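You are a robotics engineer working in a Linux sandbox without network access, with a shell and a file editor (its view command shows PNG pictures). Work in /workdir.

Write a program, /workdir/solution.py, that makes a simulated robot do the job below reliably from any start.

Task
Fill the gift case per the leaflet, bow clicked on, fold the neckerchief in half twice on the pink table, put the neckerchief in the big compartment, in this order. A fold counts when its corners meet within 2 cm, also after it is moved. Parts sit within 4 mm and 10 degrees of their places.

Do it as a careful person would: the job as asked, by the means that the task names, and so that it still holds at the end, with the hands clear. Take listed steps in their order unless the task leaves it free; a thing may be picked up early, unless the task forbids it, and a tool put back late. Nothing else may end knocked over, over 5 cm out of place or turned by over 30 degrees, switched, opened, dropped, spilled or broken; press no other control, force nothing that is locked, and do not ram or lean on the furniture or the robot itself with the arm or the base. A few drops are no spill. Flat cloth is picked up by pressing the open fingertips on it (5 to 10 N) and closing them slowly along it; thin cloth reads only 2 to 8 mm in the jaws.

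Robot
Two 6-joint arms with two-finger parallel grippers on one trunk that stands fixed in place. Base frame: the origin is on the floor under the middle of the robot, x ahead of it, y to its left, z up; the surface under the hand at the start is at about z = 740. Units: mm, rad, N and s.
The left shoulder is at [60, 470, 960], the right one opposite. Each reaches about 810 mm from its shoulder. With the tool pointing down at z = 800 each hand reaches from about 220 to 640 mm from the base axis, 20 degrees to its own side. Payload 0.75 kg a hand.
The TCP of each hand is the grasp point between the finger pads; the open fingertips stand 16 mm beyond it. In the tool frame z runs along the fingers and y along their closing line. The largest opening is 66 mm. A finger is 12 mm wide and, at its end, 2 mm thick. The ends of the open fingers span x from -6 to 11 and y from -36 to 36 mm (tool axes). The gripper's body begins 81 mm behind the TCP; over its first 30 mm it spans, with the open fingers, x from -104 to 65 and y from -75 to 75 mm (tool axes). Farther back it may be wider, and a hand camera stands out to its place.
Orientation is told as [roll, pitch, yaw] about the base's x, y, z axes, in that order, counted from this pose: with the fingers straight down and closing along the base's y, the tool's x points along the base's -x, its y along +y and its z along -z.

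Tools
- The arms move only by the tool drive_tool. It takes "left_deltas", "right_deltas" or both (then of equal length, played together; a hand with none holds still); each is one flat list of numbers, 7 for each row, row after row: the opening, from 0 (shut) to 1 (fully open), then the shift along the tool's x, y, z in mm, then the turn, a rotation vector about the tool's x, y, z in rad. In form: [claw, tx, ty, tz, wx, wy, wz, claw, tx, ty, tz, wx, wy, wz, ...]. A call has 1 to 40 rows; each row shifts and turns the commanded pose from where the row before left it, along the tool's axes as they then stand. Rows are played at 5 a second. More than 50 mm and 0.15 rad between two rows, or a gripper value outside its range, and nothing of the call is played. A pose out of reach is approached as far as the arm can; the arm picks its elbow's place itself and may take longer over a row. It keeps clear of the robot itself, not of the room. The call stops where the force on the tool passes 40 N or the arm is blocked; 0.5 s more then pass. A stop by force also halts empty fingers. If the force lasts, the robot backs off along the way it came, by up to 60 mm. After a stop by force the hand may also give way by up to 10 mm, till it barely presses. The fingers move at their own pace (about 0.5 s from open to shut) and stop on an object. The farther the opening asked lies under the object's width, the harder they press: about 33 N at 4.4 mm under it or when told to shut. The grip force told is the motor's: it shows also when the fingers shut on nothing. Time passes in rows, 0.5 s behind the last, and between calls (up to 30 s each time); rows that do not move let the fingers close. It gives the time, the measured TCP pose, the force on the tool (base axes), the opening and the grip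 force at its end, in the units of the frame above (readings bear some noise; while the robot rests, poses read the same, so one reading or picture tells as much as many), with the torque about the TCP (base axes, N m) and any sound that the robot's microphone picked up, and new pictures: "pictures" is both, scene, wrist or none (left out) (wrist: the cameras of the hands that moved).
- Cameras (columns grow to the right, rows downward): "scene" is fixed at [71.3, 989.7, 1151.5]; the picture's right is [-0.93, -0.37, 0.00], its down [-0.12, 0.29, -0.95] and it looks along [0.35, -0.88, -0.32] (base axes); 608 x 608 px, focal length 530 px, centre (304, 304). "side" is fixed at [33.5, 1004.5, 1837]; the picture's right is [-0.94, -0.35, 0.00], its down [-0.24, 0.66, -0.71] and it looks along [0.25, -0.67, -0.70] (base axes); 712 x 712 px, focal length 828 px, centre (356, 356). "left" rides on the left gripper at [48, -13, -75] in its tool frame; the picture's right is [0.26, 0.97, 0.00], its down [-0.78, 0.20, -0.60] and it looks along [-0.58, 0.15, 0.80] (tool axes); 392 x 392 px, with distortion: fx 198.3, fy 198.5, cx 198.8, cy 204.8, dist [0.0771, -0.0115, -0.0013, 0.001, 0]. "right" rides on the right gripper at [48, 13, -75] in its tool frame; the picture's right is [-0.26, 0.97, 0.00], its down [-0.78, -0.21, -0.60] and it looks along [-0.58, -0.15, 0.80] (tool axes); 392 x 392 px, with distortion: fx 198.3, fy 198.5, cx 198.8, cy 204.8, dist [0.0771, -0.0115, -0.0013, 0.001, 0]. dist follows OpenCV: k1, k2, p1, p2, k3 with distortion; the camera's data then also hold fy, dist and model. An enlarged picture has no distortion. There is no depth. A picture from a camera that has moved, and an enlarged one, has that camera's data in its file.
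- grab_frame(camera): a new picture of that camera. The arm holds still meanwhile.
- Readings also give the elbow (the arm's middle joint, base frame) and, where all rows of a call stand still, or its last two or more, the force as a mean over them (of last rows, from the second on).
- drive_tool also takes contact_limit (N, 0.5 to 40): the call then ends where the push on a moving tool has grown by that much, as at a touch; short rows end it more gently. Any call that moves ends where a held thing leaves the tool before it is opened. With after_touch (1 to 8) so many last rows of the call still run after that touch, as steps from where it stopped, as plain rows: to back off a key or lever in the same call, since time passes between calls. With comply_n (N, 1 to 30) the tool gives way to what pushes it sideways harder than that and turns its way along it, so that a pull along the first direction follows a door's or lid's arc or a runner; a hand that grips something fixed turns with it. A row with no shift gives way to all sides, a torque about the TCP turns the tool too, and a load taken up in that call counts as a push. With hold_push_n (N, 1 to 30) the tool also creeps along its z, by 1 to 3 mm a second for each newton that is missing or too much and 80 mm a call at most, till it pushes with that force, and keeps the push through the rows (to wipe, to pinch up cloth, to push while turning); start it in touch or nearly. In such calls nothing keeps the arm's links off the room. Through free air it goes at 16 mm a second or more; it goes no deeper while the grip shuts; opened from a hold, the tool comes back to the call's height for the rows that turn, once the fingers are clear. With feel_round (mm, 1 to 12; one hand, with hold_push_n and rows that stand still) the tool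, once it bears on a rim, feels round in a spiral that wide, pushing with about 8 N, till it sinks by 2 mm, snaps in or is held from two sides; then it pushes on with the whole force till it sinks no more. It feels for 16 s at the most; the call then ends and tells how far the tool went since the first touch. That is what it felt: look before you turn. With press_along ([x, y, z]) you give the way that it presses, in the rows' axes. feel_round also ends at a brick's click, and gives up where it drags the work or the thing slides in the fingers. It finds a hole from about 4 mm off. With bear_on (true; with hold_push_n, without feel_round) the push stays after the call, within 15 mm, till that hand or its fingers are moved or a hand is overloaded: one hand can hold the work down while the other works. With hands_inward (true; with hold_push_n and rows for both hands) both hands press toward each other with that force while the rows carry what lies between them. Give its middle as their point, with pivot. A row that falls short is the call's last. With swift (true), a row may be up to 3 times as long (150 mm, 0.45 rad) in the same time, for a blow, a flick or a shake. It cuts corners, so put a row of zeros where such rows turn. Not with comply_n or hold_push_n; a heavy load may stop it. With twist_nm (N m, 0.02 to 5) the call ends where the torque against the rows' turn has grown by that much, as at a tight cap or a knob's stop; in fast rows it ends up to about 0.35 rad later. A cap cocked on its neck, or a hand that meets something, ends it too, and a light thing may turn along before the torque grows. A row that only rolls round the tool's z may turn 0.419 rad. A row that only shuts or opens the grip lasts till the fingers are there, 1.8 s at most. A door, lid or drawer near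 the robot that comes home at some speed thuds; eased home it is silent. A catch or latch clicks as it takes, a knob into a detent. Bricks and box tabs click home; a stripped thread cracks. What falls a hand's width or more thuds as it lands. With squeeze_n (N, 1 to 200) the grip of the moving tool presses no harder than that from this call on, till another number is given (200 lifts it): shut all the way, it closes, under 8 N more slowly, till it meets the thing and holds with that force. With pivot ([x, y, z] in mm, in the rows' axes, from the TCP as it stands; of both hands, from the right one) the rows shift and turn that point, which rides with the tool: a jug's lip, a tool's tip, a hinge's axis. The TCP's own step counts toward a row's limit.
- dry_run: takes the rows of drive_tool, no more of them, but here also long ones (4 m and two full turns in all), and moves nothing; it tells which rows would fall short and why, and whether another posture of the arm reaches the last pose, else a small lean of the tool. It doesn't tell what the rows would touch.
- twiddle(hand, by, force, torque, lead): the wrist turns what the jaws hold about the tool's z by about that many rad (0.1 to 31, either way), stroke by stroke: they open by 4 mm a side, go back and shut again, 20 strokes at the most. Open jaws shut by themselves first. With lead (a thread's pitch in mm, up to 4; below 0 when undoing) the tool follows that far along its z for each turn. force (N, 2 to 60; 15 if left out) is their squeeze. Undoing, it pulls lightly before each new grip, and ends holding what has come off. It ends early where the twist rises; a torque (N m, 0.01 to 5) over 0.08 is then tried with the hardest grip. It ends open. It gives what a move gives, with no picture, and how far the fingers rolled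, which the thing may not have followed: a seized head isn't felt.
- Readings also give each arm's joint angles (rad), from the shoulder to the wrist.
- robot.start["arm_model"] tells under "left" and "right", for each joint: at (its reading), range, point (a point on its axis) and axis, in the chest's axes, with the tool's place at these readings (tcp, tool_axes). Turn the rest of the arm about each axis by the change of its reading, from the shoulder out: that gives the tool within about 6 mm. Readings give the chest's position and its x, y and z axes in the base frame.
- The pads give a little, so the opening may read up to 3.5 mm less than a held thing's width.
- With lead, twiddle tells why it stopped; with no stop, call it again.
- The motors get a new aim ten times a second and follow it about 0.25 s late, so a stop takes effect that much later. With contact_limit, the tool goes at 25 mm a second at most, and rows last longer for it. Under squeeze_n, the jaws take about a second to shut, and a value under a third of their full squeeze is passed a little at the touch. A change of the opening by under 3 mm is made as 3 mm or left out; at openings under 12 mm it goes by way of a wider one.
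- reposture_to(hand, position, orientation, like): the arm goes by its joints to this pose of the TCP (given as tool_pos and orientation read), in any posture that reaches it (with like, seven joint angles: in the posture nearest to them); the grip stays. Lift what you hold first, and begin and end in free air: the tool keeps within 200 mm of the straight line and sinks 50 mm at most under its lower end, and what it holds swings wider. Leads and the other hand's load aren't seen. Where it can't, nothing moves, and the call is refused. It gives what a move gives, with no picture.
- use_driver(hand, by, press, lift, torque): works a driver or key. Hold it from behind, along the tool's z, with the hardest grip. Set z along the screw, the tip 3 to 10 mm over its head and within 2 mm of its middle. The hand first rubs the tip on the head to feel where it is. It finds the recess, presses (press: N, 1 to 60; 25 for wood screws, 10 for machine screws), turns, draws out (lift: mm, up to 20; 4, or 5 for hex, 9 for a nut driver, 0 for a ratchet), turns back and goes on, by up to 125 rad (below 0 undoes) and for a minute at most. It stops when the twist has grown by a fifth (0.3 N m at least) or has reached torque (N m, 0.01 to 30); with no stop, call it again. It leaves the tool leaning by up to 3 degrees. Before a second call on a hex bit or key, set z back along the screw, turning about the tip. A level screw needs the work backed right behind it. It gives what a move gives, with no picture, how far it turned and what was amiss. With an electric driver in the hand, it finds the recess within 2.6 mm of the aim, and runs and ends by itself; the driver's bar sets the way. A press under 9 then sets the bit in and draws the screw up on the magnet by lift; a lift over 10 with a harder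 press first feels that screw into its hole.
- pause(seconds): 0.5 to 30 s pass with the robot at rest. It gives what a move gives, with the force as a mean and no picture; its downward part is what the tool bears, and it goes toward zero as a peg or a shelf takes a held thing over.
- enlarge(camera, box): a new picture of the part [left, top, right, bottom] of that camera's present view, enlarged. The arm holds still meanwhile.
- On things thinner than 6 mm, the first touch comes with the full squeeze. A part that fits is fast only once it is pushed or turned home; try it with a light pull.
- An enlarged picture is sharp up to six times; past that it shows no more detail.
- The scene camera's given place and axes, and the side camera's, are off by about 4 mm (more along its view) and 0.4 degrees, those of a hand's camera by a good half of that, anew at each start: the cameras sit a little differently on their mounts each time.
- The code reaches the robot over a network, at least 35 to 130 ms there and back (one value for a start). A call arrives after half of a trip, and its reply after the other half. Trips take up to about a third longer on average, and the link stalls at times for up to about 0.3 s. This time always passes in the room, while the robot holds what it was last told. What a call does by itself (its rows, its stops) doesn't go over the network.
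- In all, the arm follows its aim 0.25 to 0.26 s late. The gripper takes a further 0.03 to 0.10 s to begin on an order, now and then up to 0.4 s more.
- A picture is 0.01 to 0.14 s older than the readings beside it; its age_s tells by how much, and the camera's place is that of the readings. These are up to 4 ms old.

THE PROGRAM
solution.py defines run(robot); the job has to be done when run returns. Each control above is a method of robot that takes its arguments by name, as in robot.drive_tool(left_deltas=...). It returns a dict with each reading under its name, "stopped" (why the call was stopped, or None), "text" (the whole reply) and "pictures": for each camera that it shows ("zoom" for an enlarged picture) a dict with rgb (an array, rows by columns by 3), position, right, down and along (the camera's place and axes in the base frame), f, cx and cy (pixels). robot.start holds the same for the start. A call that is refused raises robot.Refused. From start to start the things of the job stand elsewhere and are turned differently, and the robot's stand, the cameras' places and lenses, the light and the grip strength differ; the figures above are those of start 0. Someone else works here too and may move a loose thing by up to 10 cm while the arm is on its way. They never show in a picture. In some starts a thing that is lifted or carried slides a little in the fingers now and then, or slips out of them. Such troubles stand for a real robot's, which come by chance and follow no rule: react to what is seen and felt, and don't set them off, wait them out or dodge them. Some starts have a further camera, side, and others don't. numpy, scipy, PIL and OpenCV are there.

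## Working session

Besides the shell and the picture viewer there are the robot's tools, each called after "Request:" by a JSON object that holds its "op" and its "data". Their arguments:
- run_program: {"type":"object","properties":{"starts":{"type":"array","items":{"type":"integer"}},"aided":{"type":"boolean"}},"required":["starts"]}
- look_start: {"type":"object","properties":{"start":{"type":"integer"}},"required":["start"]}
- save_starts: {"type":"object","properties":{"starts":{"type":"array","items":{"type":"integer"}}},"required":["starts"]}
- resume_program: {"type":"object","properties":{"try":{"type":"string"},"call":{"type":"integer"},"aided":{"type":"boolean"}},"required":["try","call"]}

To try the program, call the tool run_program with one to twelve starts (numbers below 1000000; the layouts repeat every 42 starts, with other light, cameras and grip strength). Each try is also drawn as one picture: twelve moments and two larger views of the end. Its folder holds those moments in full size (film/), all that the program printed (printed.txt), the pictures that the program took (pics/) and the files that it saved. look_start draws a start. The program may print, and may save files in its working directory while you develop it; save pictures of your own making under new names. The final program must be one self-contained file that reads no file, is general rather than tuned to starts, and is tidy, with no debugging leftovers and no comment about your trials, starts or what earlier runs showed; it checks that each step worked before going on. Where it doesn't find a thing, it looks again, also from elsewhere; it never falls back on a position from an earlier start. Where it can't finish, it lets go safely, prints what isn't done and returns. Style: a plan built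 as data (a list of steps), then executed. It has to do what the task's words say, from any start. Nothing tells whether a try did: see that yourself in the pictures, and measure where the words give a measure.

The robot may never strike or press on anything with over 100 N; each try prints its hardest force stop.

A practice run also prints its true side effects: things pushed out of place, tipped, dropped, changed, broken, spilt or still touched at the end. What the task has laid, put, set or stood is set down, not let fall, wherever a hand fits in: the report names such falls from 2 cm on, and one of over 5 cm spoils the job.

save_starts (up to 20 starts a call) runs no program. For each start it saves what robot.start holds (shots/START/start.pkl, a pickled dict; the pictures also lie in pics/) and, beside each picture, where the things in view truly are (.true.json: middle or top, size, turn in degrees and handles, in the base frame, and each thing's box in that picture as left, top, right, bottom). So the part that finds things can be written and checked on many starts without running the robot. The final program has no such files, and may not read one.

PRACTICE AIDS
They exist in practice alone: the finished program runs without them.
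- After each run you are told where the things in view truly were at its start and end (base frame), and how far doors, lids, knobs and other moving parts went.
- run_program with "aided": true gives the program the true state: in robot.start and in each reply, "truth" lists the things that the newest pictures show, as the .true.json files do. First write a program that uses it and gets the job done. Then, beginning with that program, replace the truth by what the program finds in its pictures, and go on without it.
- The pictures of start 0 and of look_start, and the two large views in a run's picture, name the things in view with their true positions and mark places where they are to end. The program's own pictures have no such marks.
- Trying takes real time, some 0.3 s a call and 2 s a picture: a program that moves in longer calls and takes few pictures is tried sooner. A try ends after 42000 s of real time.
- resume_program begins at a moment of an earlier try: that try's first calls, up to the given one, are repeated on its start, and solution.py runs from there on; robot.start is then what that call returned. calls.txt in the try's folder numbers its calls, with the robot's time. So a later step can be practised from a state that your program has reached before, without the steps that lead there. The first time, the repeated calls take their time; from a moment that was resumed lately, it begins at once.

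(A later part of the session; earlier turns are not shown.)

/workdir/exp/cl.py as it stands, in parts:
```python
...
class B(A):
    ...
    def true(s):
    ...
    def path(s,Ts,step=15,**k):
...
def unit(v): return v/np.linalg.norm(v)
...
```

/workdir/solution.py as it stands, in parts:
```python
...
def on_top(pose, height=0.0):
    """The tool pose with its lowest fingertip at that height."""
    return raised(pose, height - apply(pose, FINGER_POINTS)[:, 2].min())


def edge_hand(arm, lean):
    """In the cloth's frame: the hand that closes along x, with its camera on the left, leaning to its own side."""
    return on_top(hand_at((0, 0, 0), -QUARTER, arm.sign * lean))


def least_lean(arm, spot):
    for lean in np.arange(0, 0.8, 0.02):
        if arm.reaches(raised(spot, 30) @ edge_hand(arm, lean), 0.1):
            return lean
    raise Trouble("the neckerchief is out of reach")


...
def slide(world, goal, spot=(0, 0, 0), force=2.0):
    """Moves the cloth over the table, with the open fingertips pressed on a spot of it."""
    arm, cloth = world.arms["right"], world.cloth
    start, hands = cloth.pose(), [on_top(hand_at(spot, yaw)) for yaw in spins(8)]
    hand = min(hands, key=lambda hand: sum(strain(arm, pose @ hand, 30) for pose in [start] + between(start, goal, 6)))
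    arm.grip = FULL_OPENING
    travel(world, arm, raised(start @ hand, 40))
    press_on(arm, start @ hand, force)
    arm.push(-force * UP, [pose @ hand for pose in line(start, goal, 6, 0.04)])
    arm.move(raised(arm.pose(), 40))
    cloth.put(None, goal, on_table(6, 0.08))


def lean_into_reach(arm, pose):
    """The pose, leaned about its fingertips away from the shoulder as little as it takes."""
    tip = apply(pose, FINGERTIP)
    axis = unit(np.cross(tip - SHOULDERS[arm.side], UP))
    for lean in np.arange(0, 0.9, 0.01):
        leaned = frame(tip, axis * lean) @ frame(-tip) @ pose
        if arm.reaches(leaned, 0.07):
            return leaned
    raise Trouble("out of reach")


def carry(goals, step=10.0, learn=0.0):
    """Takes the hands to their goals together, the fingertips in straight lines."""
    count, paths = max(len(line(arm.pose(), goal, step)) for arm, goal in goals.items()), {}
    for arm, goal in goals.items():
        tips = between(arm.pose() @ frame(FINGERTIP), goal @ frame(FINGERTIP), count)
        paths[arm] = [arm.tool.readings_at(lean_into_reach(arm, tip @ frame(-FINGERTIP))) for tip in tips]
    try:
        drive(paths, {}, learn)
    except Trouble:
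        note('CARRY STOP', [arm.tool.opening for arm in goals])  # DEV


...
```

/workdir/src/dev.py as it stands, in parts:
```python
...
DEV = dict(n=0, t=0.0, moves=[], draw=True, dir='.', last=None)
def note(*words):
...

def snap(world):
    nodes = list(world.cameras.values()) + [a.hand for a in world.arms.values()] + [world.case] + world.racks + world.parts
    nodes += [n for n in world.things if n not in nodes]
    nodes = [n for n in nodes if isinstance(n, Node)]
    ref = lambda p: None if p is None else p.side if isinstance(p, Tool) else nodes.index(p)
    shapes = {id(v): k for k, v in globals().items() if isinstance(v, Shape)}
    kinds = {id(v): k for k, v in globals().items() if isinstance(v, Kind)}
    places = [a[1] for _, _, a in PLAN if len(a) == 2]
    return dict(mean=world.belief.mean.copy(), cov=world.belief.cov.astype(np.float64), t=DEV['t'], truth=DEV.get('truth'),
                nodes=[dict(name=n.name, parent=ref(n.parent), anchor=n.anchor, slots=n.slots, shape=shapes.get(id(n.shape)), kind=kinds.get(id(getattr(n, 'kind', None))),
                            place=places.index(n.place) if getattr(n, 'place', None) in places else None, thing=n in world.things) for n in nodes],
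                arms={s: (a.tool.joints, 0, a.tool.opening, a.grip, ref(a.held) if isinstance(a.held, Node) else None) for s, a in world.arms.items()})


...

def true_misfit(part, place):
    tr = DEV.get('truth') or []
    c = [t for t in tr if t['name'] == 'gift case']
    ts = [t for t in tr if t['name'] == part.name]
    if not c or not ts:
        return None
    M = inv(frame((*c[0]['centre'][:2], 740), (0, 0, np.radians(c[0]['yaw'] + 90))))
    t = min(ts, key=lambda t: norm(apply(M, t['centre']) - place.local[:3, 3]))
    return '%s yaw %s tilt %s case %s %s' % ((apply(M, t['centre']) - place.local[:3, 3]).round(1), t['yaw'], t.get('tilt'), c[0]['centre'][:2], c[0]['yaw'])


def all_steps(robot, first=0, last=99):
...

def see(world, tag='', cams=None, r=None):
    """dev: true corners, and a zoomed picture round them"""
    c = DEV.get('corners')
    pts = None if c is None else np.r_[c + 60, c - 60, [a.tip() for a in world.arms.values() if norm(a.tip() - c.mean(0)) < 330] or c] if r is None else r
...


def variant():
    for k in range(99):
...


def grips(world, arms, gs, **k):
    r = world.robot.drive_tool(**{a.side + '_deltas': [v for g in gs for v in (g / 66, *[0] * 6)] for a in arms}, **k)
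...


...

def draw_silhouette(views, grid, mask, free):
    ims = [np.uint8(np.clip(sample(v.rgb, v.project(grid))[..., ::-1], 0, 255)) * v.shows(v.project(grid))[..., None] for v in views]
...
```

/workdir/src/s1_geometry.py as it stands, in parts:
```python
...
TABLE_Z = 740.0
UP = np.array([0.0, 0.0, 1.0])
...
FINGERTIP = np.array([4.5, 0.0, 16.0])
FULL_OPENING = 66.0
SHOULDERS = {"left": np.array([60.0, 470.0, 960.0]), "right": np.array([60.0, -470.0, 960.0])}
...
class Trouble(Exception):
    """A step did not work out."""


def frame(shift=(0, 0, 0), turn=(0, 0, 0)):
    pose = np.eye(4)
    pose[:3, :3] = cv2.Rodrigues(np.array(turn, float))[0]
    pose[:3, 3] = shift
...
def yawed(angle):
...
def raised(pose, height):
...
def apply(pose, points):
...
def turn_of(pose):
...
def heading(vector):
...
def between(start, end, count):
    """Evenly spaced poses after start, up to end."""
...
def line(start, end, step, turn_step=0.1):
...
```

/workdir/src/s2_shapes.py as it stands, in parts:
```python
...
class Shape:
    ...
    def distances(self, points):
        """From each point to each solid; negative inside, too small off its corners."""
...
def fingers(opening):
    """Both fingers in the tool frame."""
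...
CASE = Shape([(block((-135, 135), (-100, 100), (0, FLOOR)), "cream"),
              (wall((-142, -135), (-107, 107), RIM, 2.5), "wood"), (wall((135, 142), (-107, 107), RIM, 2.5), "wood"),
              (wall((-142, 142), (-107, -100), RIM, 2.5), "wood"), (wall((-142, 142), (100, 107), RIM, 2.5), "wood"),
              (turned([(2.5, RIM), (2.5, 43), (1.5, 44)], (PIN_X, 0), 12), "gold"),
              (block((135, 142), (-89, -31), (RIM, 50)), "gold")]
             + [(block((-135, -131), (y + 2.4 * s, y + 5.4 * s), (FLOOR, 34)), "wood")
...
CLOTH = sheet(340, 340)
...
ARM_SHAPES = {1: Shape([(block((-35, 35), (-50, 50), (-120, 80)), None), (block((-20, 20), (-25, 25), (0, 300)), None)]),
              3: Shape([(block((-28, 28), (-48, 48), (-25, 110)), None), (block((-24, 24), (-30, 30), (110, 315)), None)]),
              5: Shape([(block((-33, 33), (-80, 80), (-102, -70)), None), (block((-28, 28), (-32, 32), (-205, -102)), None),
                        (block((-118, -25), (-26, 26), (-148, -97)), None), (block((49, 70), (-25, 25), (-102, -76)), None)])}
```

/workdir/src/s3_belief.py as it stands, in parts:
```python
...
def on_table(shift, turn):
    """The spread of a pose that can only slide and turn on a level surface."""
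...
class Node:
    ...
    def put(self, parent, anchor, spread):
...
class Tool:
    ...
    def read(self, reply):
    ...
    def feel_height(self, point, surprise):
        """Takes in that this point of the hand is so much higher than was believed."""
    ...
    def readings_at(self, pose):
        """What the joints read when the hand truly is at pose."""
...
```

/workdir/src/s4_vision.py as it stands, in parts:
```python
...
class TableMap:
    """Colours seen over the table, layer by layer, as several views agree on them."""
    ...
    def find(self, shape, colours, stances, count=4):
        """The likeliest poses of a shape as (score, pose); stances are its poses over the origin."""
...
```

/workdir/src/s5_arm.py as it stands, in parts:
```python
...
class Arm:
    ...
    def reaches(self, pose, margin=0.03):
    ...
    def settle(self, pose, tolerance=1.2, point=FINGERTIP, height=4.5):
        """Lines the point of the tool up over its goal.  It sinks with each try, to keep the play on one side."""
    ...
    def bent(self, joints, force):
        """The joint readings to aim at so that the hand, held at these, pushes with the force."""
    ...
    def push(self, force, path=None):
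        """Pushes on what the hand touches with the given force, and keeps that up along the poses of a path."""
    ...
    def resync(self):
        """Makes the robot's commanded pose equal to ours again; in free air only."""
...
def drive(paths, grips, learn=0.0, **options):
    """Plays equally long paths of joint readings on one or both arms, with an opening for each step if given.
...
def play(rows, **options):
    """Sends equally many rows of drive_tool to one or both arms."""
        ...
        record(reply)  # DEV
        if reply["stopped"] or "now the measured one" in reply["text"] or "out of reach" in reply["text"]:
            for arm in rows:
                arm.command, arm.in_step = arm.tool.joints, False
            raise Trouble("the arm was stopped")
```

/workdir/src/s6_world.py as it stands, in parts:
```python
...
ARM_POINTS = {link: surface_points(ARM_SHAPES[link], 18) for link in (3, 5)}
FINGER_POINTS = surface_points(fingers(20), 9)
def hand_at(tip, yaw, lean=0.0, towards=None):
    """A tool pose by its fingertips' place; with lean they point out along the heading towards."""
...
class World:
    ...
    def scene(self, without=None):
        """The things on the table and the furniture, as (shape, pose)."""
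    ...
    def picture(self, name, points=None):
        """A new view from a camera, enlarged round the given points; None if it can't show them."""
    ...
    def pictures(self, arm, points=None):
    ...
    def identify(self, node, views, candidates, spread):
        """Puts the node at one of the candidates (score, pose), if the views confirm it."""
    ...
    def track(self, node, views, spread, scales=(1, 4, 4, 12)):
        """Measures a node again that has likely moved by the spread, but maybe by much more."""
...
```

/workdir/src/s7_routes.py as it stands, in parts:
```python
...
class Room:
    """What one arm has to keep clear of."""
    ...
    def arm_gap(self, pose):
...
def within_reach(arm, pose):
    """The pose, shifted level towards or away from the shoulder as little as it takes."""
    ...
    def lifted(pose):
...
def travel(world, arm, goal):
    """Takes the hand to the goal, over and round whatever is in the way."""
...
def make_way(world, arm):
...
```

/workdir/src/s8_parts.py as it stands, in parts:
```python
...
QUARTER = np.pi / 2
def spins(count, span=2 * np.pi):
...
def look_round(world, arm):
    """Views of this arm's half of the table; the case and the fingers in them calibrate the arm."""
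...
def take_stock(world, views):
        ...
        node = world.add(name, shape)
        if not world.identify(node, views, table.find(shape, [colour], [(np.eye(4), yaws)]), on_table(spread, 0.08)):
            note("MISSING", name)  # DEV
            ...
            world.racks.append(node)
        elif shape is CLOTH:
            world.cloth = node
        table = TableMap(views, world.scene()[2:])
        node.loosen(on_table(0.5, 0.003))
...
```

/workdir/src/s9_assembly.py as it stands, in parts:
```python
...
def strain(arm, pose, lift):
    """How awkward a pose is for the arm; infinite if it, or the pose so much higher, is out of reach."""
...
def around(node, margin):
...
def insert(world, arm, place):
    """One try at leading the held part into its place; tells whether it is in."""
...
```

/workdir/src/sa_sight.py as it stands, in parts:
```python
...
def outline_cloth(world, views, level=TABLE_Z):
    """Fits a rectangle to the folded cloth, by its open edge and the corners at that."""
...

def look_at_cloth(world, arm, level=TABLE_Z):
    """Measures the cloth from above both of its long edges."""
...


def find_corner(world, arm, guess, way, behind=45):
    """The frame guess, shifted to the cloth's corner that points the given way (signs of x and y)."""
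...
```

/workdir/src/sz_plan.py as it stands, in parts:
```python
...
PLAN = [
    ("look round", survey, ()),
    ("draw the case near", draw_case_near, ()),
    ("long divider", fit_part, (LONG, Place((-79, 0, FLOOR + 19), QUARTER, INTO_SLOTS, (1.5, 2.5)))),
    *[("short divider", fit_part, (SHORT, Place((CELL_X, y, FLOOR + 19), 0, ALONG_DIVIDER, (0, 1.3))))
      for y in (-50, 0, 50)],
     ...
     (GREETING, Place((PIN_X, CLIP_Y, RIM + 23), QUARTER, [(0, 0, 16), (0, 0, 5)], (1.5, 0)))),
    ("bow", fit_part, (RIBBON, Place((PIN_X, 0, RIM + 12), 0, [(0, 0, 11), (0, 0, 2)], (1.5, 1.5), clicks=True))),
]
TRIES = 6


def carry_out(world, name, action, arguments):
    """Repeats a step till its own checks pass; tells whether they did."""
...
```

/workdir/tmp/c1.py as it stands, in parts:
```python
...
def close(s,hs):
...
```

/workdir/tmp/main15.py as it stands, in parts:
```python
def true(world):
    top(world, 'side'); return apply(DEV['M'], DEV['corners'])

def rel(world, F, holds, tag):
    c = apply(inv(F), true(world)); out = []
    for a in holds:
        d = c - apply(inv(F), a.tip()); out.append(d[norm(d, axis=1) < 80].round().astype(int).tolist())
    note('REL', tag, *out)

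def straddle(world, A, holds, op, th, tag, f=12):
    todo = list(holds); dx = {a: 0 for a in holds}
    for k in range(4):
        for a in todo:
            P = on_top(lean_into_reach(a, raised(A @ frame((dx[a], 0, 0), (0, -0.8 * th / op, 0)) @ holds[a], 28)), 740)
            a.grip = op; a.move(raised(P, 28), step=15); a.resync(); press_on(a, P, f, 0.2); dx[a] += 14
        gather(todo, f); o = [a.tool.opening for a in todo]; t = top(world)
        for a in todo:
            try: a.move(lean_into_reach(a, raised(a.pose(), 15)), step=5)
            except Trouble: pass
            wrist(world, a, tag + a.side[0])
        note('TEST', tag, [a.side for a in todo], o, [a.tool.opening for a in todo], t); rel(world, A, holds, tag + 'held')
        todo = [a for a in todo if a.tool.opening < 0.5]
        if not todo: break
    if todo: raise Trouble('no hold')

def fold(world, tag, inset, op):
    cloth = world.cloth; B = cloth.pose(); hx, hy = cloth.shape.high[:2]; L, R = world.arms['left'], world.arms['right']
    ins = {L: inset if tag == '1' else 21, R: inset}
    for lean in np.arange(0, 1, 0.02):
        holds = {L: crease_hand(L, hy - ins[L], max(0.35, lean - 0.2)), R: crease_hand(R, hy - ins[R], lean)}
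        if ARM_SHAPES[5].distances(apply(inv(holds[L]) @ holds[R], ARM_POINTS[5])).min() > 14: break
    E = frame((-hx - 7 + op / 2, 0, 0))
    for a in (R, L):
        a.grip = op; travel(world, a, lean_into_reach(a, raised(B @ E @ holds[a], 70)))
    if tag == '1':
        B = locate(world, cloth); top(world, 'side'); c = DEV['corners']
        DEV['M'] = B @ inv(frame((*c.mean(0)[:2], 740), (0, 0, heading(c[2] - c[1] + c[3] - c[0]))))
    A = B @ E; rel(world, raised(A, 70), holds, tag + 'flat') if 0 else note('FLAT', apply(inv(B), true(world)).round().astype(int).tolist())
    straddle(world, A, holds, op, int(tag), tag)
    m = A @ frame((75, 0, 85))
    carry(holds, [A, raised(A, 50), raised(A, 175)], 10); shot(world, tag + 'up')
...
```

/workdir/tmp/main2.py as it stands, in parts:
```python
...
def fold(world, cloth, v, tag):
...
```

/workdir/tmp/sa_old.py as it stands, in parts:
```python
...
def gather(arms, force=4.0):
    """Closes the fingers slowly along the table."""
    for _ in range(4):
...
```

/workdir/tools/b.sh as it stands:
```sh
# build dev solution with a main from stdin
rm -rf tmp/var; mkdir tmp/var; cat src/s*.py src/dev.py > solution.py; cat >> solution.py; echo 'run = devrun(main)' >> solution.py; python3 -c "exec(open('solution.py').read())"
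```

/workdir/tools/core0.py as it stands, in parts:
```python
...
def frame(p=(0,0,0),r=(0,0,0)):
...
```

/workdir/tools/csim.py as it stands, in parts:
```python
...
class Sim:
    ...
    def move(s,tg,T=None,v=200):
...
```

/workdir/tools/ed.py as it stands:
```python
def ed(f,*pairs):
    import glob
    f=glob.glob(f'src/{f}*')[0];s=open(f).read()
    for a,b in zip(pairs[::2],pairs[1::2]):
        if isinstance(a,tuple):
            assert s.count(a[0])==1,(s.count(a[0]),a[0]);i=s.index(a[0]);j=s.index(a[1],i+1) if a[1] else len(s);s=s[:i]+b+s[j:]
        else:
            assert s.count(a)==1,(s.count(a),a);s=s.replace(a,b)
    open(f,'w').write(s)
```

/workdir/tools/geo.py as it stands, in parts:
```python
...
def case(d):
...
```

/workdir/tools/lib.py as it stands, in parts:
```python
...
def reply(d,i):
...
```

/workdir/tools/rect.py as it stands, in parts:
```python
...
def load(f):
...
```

View /workdir/tmp/m.png

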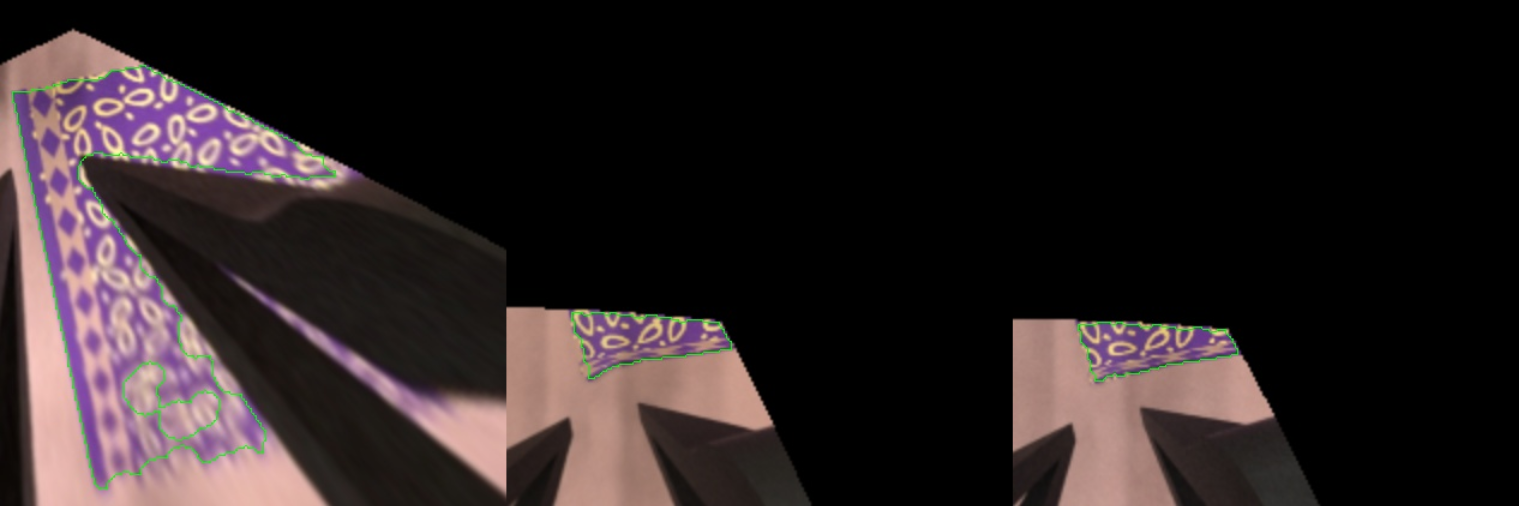

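View /workdir/tmp/m2.png

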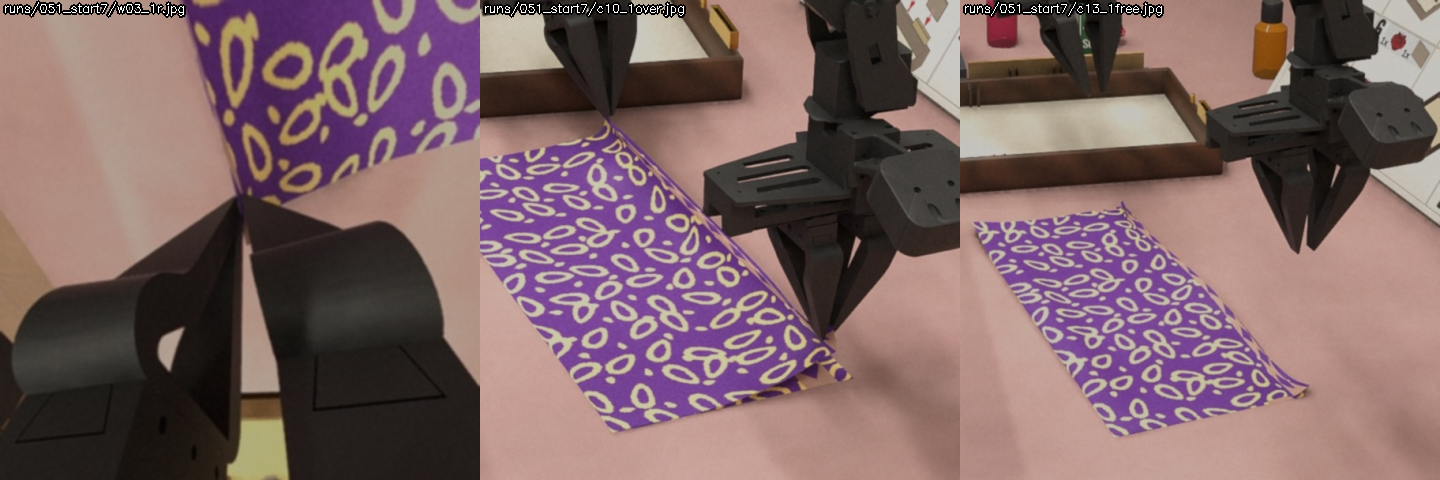

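```bash
cd /workdir && cat > src/sb_cloth.py <<'E'


# ---------------------------------------------------------------------------------------------
# Sliding, pinching and carrying the cloth
# ---------------------------------------------------------------------------------------------

def on_top(pose, height=0.0):
    """The tool pose with its lowest fingertip at that height."""
    return raised(pose, height - apply(pose, FINGER_POINTS)[:, 2].min())


def press_on(arm, pose, force, thickness):
    arm.settle(raised(pose, 6), 1.5)
    arm.move(raised(pose, thickness - 1.2), step=3)
    arm.push(-force * UP)
    arm.tool.feel_height(arm.tip(), (on_top(arm.pose(), TABLE_Z + thickness) - arm.pose())[2, 3])
    note("touch", arm.side, (arm.pose() - pose)[:3, 3], turn_of(inv(pose) @ arm.pose()) * 1e3, arm.force)  # DEV


def slide(world, goal, spot=(0, 0, 0)):
    """Moves the cloth over the table, with the open fingertips pressed on a spot of it."""
    arm, cloth = world.arms["right"], world.cloth
    start, hands = cloth.pose(), [on_top(hand_at(spot, yaw)) for yaw in spins(8)]
    hand = min(hands, key=lambda hand: sum(strain(arm, pose @ hand, 30) for pose in [start] + between(start, goal, 6)))
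    make_way(world, arm)
    arm.grip = FULL_OPENING
    travel(world, arm, raised(start @ hand, 50))
    press_on(arm, start @ hand, 2, 0.7)
    arm.push(-2 * UP, [pose @ hand for pose in line(start, goal, 6, 0.04)])
    arm.move(within_reach(arm, raised(arm.pose(), 60)), step=12)
    cloth.put(None, goal, on_table(6, 0.08))


def lay_ready(world, goal, point):
    """Slides the cloth till a point of it, given in half lengths and widths, lies at the goal."""
    cloth = world.cloth
    for _ in range(5):
        look_at_cloth(world, world.arms["right"])
        offset = frame(cloth.shape.high * (*point, 0))
        miss = inv(goal) @ cloth.pose() @ offset
        note("STAGE", miss[:2, 3], np.degrees(turn_of(miss)[2]))  # DEV
        if norm(miss[:2, 3]) < 10 and abs(turn_of(miss)[2]) < 0.08:
            return
        slide(world, goal @ inv(offset) @ yawed(-0.12 * turn_of(miss)[2]))  # it turns less than the hand
    raise Trouble("the neckerchief does not come to lie right")


def lean_into_reach(arm, pose):
    """The pose, leaned about its fingertips away from the shoulder as little as it takes."""
    tip = apply(pose, FINGERTIP)
    axis = unit(np.cross(tip - SHOULDERS[arm.side], UP))
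    for lean in np.arange(0, 0.9, 0.01):
        leaned = frame(tip, axis * lean) @ frame(-tip) @ pose
        if arm.reaches(leaned, 0.07):
            return leaned
    raise Trouble("out of reach")


def carry(goals, step=10.0, learn=0.0):
    """Takes the hands to their goals together, the fingertips in straight lines."""
    for _ in range(3):
        count, paths = max(len(line(arm.pose(), goal, step)) for arm, goal in goals.items()), {}
        for arm, goal in goals.items():
            tips = between(arm.pose() @ frame(FINGERTIP), goal @ frame(FINGERTIP), count)
            paths[arm] = [arm.tool.readings_at(lean_into_reach(arm, tip @ frame(-FINGERTIP))) for tip in tips]
        try:
            return drive(paths, {}, learn)
        except Slipped:
            note("CARRY STOP", [arm.tool.opening for arm in goals])  # DEV
            continue
    raise Trouble("the cloth keeps slipping")


class Pinch:
    """A hold on an edge of the cloth, at a frame whose x points inwards.  The hand is given in that frame."""
    OUTSIDE, FORCE = 7, 12

    def __init__(self, arm, edge, hand, opening, layers, creep=0.5):
        self.arm, self.edge, self.hand, self.opening, self.layers, self.creep = arm, edge, hand, opening, layers, creep

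    def spot(self, opening=0.0):
        """Where the middle between the fingers is while they close."""
        return self.edge @ frame((self.opening / 2 - self.OUTSIDE + self.creep * (self.opening - opening) / 2, 0, 0))

    def stroke(self, opening):
        """The hand tilts as it closes, so that the outer finger stays on the table and sweeps up all layers."""
        opening = max(opening, 8)
        tilt = min((1 + 0.5 * self.layers - 0.7 * opening / self.opening) / opening, 0.17)
        return on_top(self.spot(opening) @ frame(turn=(0, -tilt, 0)) @ self.hand, TABLE_Z + 0.2)

    def above(self, height):
        return raised(self.spot(self.opening) @ self.hand, height)


def holding(arm):
    return arm.tool.opening > 0.5 and not arm.grip


def gather(pinches):
    """Closes the fingers slowly along the table."""
    for _ in range(4):
        count, paths, grips = int(max(pinch.arm.tool.opening for pinch in pinches) / 3) + 1, {}, {}
        for pinch in pinches:
            arm = pinch.arm
            openings = np.r_[np.linspace(arm.tool.opening, 0, count + 1)[1:], 0]
            grips[arm] = openings * (openings > 9)
            paths[arm] = [arm.bent(arm.tool.readings_at(pinch.stroke(gap)), -pinch.FORCE * UP) for gap in openings]
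        try:
            return drive(paths, grips, squeeze_n=200)
        except Slipped:
            for arm in paths:
                arm.grip = arm.tool.opening * (arm.tool.opening > 9)


def pick_up(pinches):
    """Pinches the cloth and lifts it a little."""
    for pinch in pinches:
        pinch.arm.grip = pinch.opening
        pinch.arm.move(pinch.above(28), step=15)
        press_on(pinch.arm, pinch.stroke(pinch.opening), pinch.FORCE, 0.2)
    gather(pinches)
    carry({pinch.arm: raised(pinch.spot() @ pinch.hand, 16) for pinch in pinches}, 5)
    for pinch in pinches:
        if not pinch.arm.in_step:
            pinch.arm.resync()
    note("TEST", [pinch.arm.side[0] for pinch in pinches], [pinch.arm.tool.opening for pinch in pinches])  # DEV


def release(arms, opening):
    """Lets the pleats go without spreading them, and draws the fingers off along their length."""
    for arm in arms:
        arm.grip = opening
    play({arm: [[opening / FULL_OPENING] + [0] * 6] * 2 for arm in arms})
    for length, step in ((25, 3), (85, 15)):
        carry({arm: arm.pose() @ frame((0, 0, -length)) for arm in arms}, step)
E
cat > src/sc_folding.py <<'E'


# ---------------------------------------------------------------------------------------------
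# Folding the cloth and putting it away
# ---------------------------------------------------------------------------------------------

class Fold:
    """Both hands take the near edge, so far in from its ends, and lay it on the far edge."""

    def __init__(self, layers, opening, insets):
        self.layers, self.opening, self.insets = layers, opening, insets


def edge_hand(arm, lean):
    """In the cloth's frame: the hand that closes along x, with its camera on the left, leaning to its own side."""
    return on_top(hand_at((0, 0, 0), -QUARTER, arm.sign * lean))


def edge_pinches(fold, corners):
    """The least leaning pinches at the two corners that are in reach and keep the hands apart."""
    pinches = {}
    for arm in sorted(corners, key=lambda arm: arm.sign):
        edge = corners[arm] @ frame((0, -arm.sign * fold.insets[arm.side], 0))
        for lean in np.arange(0, 0.9, 0.02):
            pinch = Pinch(arm, edge, edge_hand(arm, lean), fold.opening, fold.layers)
            others = [apply(other.above(0), ARM_POINTS[5]) for other in pinches.values()]
            if arm.reaches(pinch.above(30), 0.1) and all(
                    ARM_SHAPES[5].distances(apply(inv(pinch.above(height)), points)).min() > 14
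                    for points in others for height in (0, 25)):
                pinches[arm] = pinch
                break
        else:
            raise Trouble("the neckerchief is out of reach")
    return pinches


def take_near_edge(world, fold):
    """Pinches both ends of the near edge; a hand that misses measures its corner anew."""
    cloth = world.cloth
    corners = {arm: cloth.pose() @ frame(cloth.shape.high * (-1, arm.sign, 0)) for arm in world.arms.values()}
    empty = list(edge_pinches(fold, corners))
    for _ in range(4):
        pinches = edge_pinches(fold, corners)
        for arm in empty:
            arm.grip = fold.opening
            travel(world, arm, lean_into_reach(arm, frame((0, 30 * min(arm.sign, 0), 0)) @ pinches[arm].above(50)))
            corners[arm] = find_corner(world, arm, corners[arm], (-1, arm.sign))
            near(world, "CORNER " + arm.side, corners[arm])  # DEV
        pinches = edge_pinches(fold, corners)
        pick_up([pinches[arm] for arm in empty])
        held(world, "HELD", cloth.pose(), empty)  # DEV
        empty = [arm for arm in pinches if not holding(arm)]
        if not empty:
            return pinches
    raise Trouble("the fingers get no hold of the neckerchief")


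class Hem:
    """The edge that both hands hold.  Its way is told from the place where it is to land."""

    def __init__(self, fold, pinches):
        right, left = (pinch.spot() for pinch in pinches.values())
        self.fold, self.place, self.half = fold, between(left, right, 2)[0], norm((left - right)[:3, 3]) / 2
        self.hands = {arm: frame((0, arm.sign * (self.half + 1), 0)) @ pinch.hand for arm, pinch in pinches.items()}

    def go(self, x, y, z, step=10.0, learn=0.0):
        carry({arm: self.place @ frame((x, y, z)) @ hand for arm, hand in self.hands.items()}, step, learn)
        if not all(map(holding, self.hands)):
            raise Trouble("the neckerchief has slipped out")

    def aim(self, world, behind):
        """Measures the far corners, which creep along while the cloth is lifted."""
        ends = {arm: frame((0, arm.sign * (self.half + self.fold.insets[arm.side]), 0)) for arm in self.hands}
        right, left = (find_corner(world, arm, self.place @ end, (1, arm.sign), behind) for arm, end in ends.items())
        turn = np.clip(heading((inv(right) @ left)[:, 3]) - QUARTER, -0.2, 0.2)
        self.place = right @ yawed(turn) @ frame((0, self.half + self.fold.insets["right"] - 6, 0))
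        near(world, "SEEN left", left), near(world, "SEEN right", right)  # DEV


def lay_over(world, hem):
    """Lifts the hem high, so that the far edge creeps into reach, and lays it on that."""
    aside = np.clip(apply(inv(hem.place), world.case.pose()[:3, 3] + (20, -166, 0))[1] - hem.half, -40, 40)
    for height in (50, 120, 210):
        hem.go(0, aside * (height > 50), height)
    shot(world, "up")  # DEV
    hem.place = hem.place @ frame((155, aside, 0))
    hem.aim(world, 60)
    hem.go(-110, 0, 150)
    hem.go(-60, 0, 100, 8, 0.7)
    hem.aim(world, 25)
    hem.go(-24, 0, 54, 8, 0.7)
    hem.go(-9, 0, 24, 6, 0.7)
    checkpoint(world, "over%d" % hem.fold.layers, hem)  # DEV
    hem.go(-6, 0, 2.5 + 1.2 * hem.fold.layers)
    held(world, "LAND", hem.place, hem.hands)  # DEV
    release(hem.hands, 7)
    result(world, "END", hem.place @ frame((0, -hem.half - hem.fold.insets["right"], 0)))  # DEV


def fold_cloth(world, fold):
    cloth = world.cloth
    if cloth.layers == fold.layers:
        lay_ready(world, frame((286, min(world.case.pose()[1, 3] - 211, -145), TABLE_Z), (0, 0, 0.22)), (-1, 1))
        hem = Hem(fold, take_near_edge(world, fold))
        lay_over(world, hem)
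        cloth.layers *= 2
        cloth.put(None, hem.place @ frame((-80, 0, 0), (0, 0, QUARTER * (fold.layers == 1))), np.zeros(6))
    look_at_cloth(world, world.arms["right"])
    shares = 2 * cloth.shape.high[:2] / (340 / fold.layers, 170)
    if shares.min() < 0.65 or shares.max() > 1.15:
        raise Trouble("it has not come out as a fold in half")
    checkpoint(world, "fold%d" % fold.layers)  # DEV


def swing_round(world):
    """Draws the far end of the strip round, so that it can be turned without meeting the case."""
    slide(world, frame((430, min(world.case.pose()[1, 3] - 336, -270), TABLE_Z)), (120, -15, 0))


def stow_cloth(world):
    """Takes the packet by its last crease and draws it over the wall, so low that it stays flat."""
    cloth, middle = world.cloth, world.case.pose() @ frame((32, 0, 0), (0, 0, -QUARTER))
    hand = on_top(hand_at((0, 0, 0), QUARTER))
    arm = world.arms["right" if middle[1, 3] < 140 else "left"]
    lay_ready(world, middle @ frame((157, 0, 0)), (-1, 0))
    result(world, "FLAT", cloth.pose())  # DEV
    checkpoint(world, "ready")  # DEV
    pinch = Pinch(arm, cloth.pose() @ frame((-cloth.shape.high[0], 0, 0)), hand, 38, 3, 0.7)
    make_way(world, arm)
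    arm.grip = pinch.opening
    travel(world, arm, pinch.above(60))
    pick_up([pinch])
    for x, z in ((135, 62), (75, 58), (20, 45), (-58, 16)):
        if not holding(arm):
            raise Trouble("the fingers have no hold of the neckerchief")
        carry({arm: middle @ frame((x, 0, z)) @ hand}, 8)
        note("GAP", filled(world, arm))  # DEV
    release([arm], 16)
    cloth.put(None, middle, np.zeros(6))
    result(world, "INCASE", middle)  # DEV
E
python3 - <<'E'
import sys; sys.path.insert(0,'tools')
from ed import ed
ed('s1', '''    """A step did not work out."""
''', '''    """A step did not work out."""


class Slipped(Trouble):
    """A move ended early, since something gave way between the fingers."""
''')
ed('s5', '''            raise Trouble("the arm was stopped")''', '''            raise (Slipped if "left the tool" in reply["text"] else Trouble)("the arm was stopped")''')
ed('sa', ('def look_at_cloth', 'def find_corner'), '''def find_spread_cloth(world, arm):
    """Measures the cloth while it still lies spread out; its x is taken to point away from the robot."""
    cloth = world.cloth
    if cloth not in world.things or not world.track(cloth, world.pictures(arm, around(cloth, 30)), on_table(2, 0.01)):
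        views = look_round(world, arm) + [world.picture(name) for name in world.fixed_cameras]
        candidates = TableMap(views, world.scene(cloth)[2:]).find(CLOTH, ["purple"], [(np.eye(4), spins(15, QUARTER))])
        if not world.identify(cloth, views, candidates, on_table(8, 0.08)):
            raise Trouble("the neckerchief is not to be seen")
    cloth.put(None, max((cloth.pose() @ yawed(angle) for angle in spins(4)), key=lambda pose: pose[0, 0]), on_table(2, 0.01))


def look_at_cloth(world, arm, level=TABLE_Z):
    """Measures the cloth; once it is folded, from above both of its long edges."""
    cloth, views = world.cloth, []
    make_way(world, arm)
    arm.grip = FULL_OPENING
    if cloth.layers == 1:
        travel(world, arm, within_reach(arm, hand_at(cloth.pose()[:3, 3] + (-40, 0, 190), 0)))
        return find_spread_cloth(world, arm)
    lookouts = [[cloth.pose() @ hand_at((0, way * y, 200), way * QUARTER, -0.25) for y in (-40, 80)] for way in (1, -1)]
    for pose in min(lookouts, key=lambda poses: sum(strain(arm, pose, 0) for pose in poses)):
        travel(world, arm, within_reach(arm, pose))
        views.append(world.picture(arm.side))
    outline_cloth(world, views, level)


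''')
ed('s8', '''        if not world.identify(node, views, table.find(shape''', '''        if shape is CLOTH:
            world.cloth, node.layers = node, 1
        if not world.identify(node, views, table.find(shape''', '''        elif shape is CLOTH:
            world.cloth = node
''', '')
ed('sz', '''clicks=True))),
''', '''clicks=True))),
    ("first fold", fold_cloth, (Fold(1, 34, {"left": 21, "right": 17}),)),
    ("swing the neckerchief round", swing_round, ()),
    ("second fold", fold_cloth, (Fold(2, 38, {"left": 21, "right": 24}),)),
    ("neckerchief into the big compartment", stow_cloth, ()),
''')
s=open('src/dev.py').read()
i=s.index('def snap('); j=s.index('def true_misfit')
s=s[:i]+s[j:]
i=s.index('def see('); j=s.index('def variant')
s=s[:i]+s[j:]
i=s.index('def grips('); j=s.index('def draw_silhouette')
s=s[:i]+'''def true(world):
    """true corners in the belief's frame (tied by the case)"""
    for cam in world.fixed_cameras[::-1] + ['right', 'left']:
        tr = world.robot.grab_frame(camera=cam).get('truth') if world.robot.start.get('truth') else None
        t = [t for t in tr or [] if t['name'] == 'neckerchief']
        if t:
            c = DEV['corners'] = np.array(t[0]['own_corners'], float); DEV['top'] = int(t[0]['top_z'] - 740), t[0].get('lies_open')
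            if world.cloth.layers == 1 and c[:, 2].max() < 742:
                DEV['M'] = world.cloth.pose() @ inv(frame((*c.mean(0)[:2], 740), (0, 0, heading(c[2] - c[1] + c[3] - c[0]))))
            return apply(DEV.get('M', np.eye(4)), c)


def ints(a):
    return str(np.round(a).astype(int).tolist()).replace(' ', '')


def near(world, tag, F):
    c = true(world)
    if c is not None:
        d = apply(inv(F), c); note(tag, ints(d[norm(d, axis=1) < 60]))


def filled(world, arm):
    K = world.case.pose(); r = Room(world, arm, world.things)
    r.solids += [(CASE, inv(K))] + [(a[0].shape, inv(K @ a[1].local)) for _, _, a in PLAN if len(a) == 2 and isinstance(a[0], Kind)]
    return int(r.arm_gap(arm.pose()))


def held(world, tag, F, arms):
    c = true(world)
    if c is not None:
        ds = [apply(inv(F), c) - apply(inv(F), a.tip()) for a in arms]
        note(tag + str(world.cloth.layers), *[ints(d[norm(d, axis=1) < 70]) for d in ds], *[filled(world, a) for a in arms])


def shot(world, tag, pts=None):
    if DEV.get('shots') is not False and world.robot.start.get('truth'):
        if pts is None:
            m = true(world); pts = np.r_[m + 40, m - 40, [world.cloth.pose()[:3, 3] + (0, 120, 0)]]
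        v = world.picture('scene', pts); DEV['k'] = DEV.get('k', 0) + 1
        if v:
            cv2.imwrite('c%02d_%s%d.jpg' % (DEV['k'], tag, world.cloth.layers), np.clip(v.rgb[..., ::-1], 0, 255).astype(np.uint8))


def result(world, tag, F):
    c = true(world)
    if c is not None:
        pairs = [(0, 3), (1, 2)] if world.cloth.layers == 1 else list(itertools.combinations(range(4), 2))
        d = np.array([c[i] - c[j] for i, j in pairs])
        note(tag + str(world.cloth.layers), 'gap %d xy %d' % (round(norm(d, axis=1).max()), round(norm(d[:, :2], axis=1).max())), ints(apply(inv(F), c)), *DEV['top'])
        shot(world, tag)


def checkpoint(world, tag, extra=None):
    import sys, types
    if not DEV.get('checkpoints'):
        return
    m = sys.modules[__name__] = types.ModuleType(__name__); m.__dict__.update(globals())

    class P(pickle.Pickler):
        def persistent_id(self, o):
            return 'robot' if o is world.robot else known.get(id(o))
    known = constants(); known = {id(v): k for k, v in known.items()}
    P(open('cp_%s.pkl' % tag, 'wb')).dump((world, extra, {k: DEV[k] for k in ('M', 't') if k in DEV}))
    note('CHECKPOINT', tag, len(world.robot.log) - 1)


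def constants():
    c = {k: v for k, v in globals().items() if isinstance(v, (Shape, Kind))}
    c.update({'plan%d_%d' % (i, j): a for i, step in enumerate(PLAN) for j, a in enumerate(step[2])})
    return c


def restore(robot, tags):
    """finds the checkpoint whose joints match robot.start"""
    import sys, types, glob
    m = sys.modules[__name__] = types.ModuleType(__name__); m.__dict__.update(globals()); known = constants()

    class U(pickle.Unpickler):
        def persistent_load(self, k):
            return robot if k == 'robot' else known[k]
    for f in sorted(glob.glob('/workdir/runs/%s.pkl' % tags)):
        world, extra, dev = U(open(f, 'rb')).load()
        if all(norm(a.tool.joints - np.delete(robot.start[s + '_joint angles'], 2)) < 0.004 for s, a in world.arms.items()):
            DEV.update(dev); note('RESTORED', f.split('/')[-2:])
            return world, extra
    raise Trouble('no checkpoint')


'''+s[j:]
open('src/dev.py','w').write(s)
E
grep -n "def read" -A8 src/s3_belief.py; grep -n "def put" -B1 -A16 src/s3_belief.py
cat > tmp/cloth.py <<'E'
def main(robot):
    DEV.update(draw=False, checkpoints=True)
    all_steps(robot, 12)
E
cat tmp/cloth.py | sh tools/b.sh; head -5 runs/051_start1/calls.txt | cut -c1-150
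```

```text
91:    def read(self, reply):
92-        pose = frame(reply[self.side + "_tool_pos"],
93-                     Rotation.from_euler("xyz", reply[self.side + "_orientation"]).as_rotvec()) @ TOOL_DOWN
94-        joints = joints_for(self.side, pose)
95-        self.belief.fade(self.wobble, self.WOBBLE, 0.8 * np.exp(-norm(joints - self.joints) / 0.7))
96-        self.joints, self.opening = joints, reply[self.side + "_opening"]
97-
98-    def errors(self):
99-        """The corrections at the arm's foot, in its joints and at its tip."""
--
122:    def readings_at(self, pose):
123-        """What the joints read when the hand truly is at pose."""
124-        foot, offsets, tip = self.errors()
125-        return joints_for(self.side, inv(foot) @ pose @ inv(tip)) - offsets
57-
58:    def put(self, parent, anchor, spread):
59-        self.parent, self.anchor = parent, anchor
60-        self.belief.fade(self.slots, spread)
61-
62-    def loosen(self, spread):
63-        self.belief.loosen(self.slots, spread)
64-
65-    def local(self):
66-        change = self.belief.mean[self.slots]
67-        return frame(self.anchor[:3, 3] + change[:3], change[3:]) @ frame(-self.anchor[:3, 3]) @ self.anchor
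68-
69-    def pose(self):
70-        return self.parent.pose() @ self.local() if self.parent else self.local()
71-
72-    def motions(self):
73-        """How the pose moves with each number of the belief."""
74-        motions = self.parent.motions() if self.parent else np.zeros((6, len(self.belief.mean)))
1 0.9 s reposture_to
2 1.7 s reposture_to
3 6.7 s drive_tool
4 8.5 s drive_tool
5 8.5 s grab_frame
```

```bash
cd /workdir && sed -i 's/frame((155, aside, 0))/frame((130, aside, 0))/' src/sc_folding.py && sed -i "s/np.delete(robot.start\[s + '_joint angles'\], 2))/joints_for(s, frame(robot.start[s + '_tool_pos'], Rotation.from_euler('xyz', robot.start[s + '_orientation']).as_rotvec()) @ TOOL_DOWN))/" src/dev.py && cat tmp/cloth.py | sh tools/b.sh
```

```text
(no output)
```

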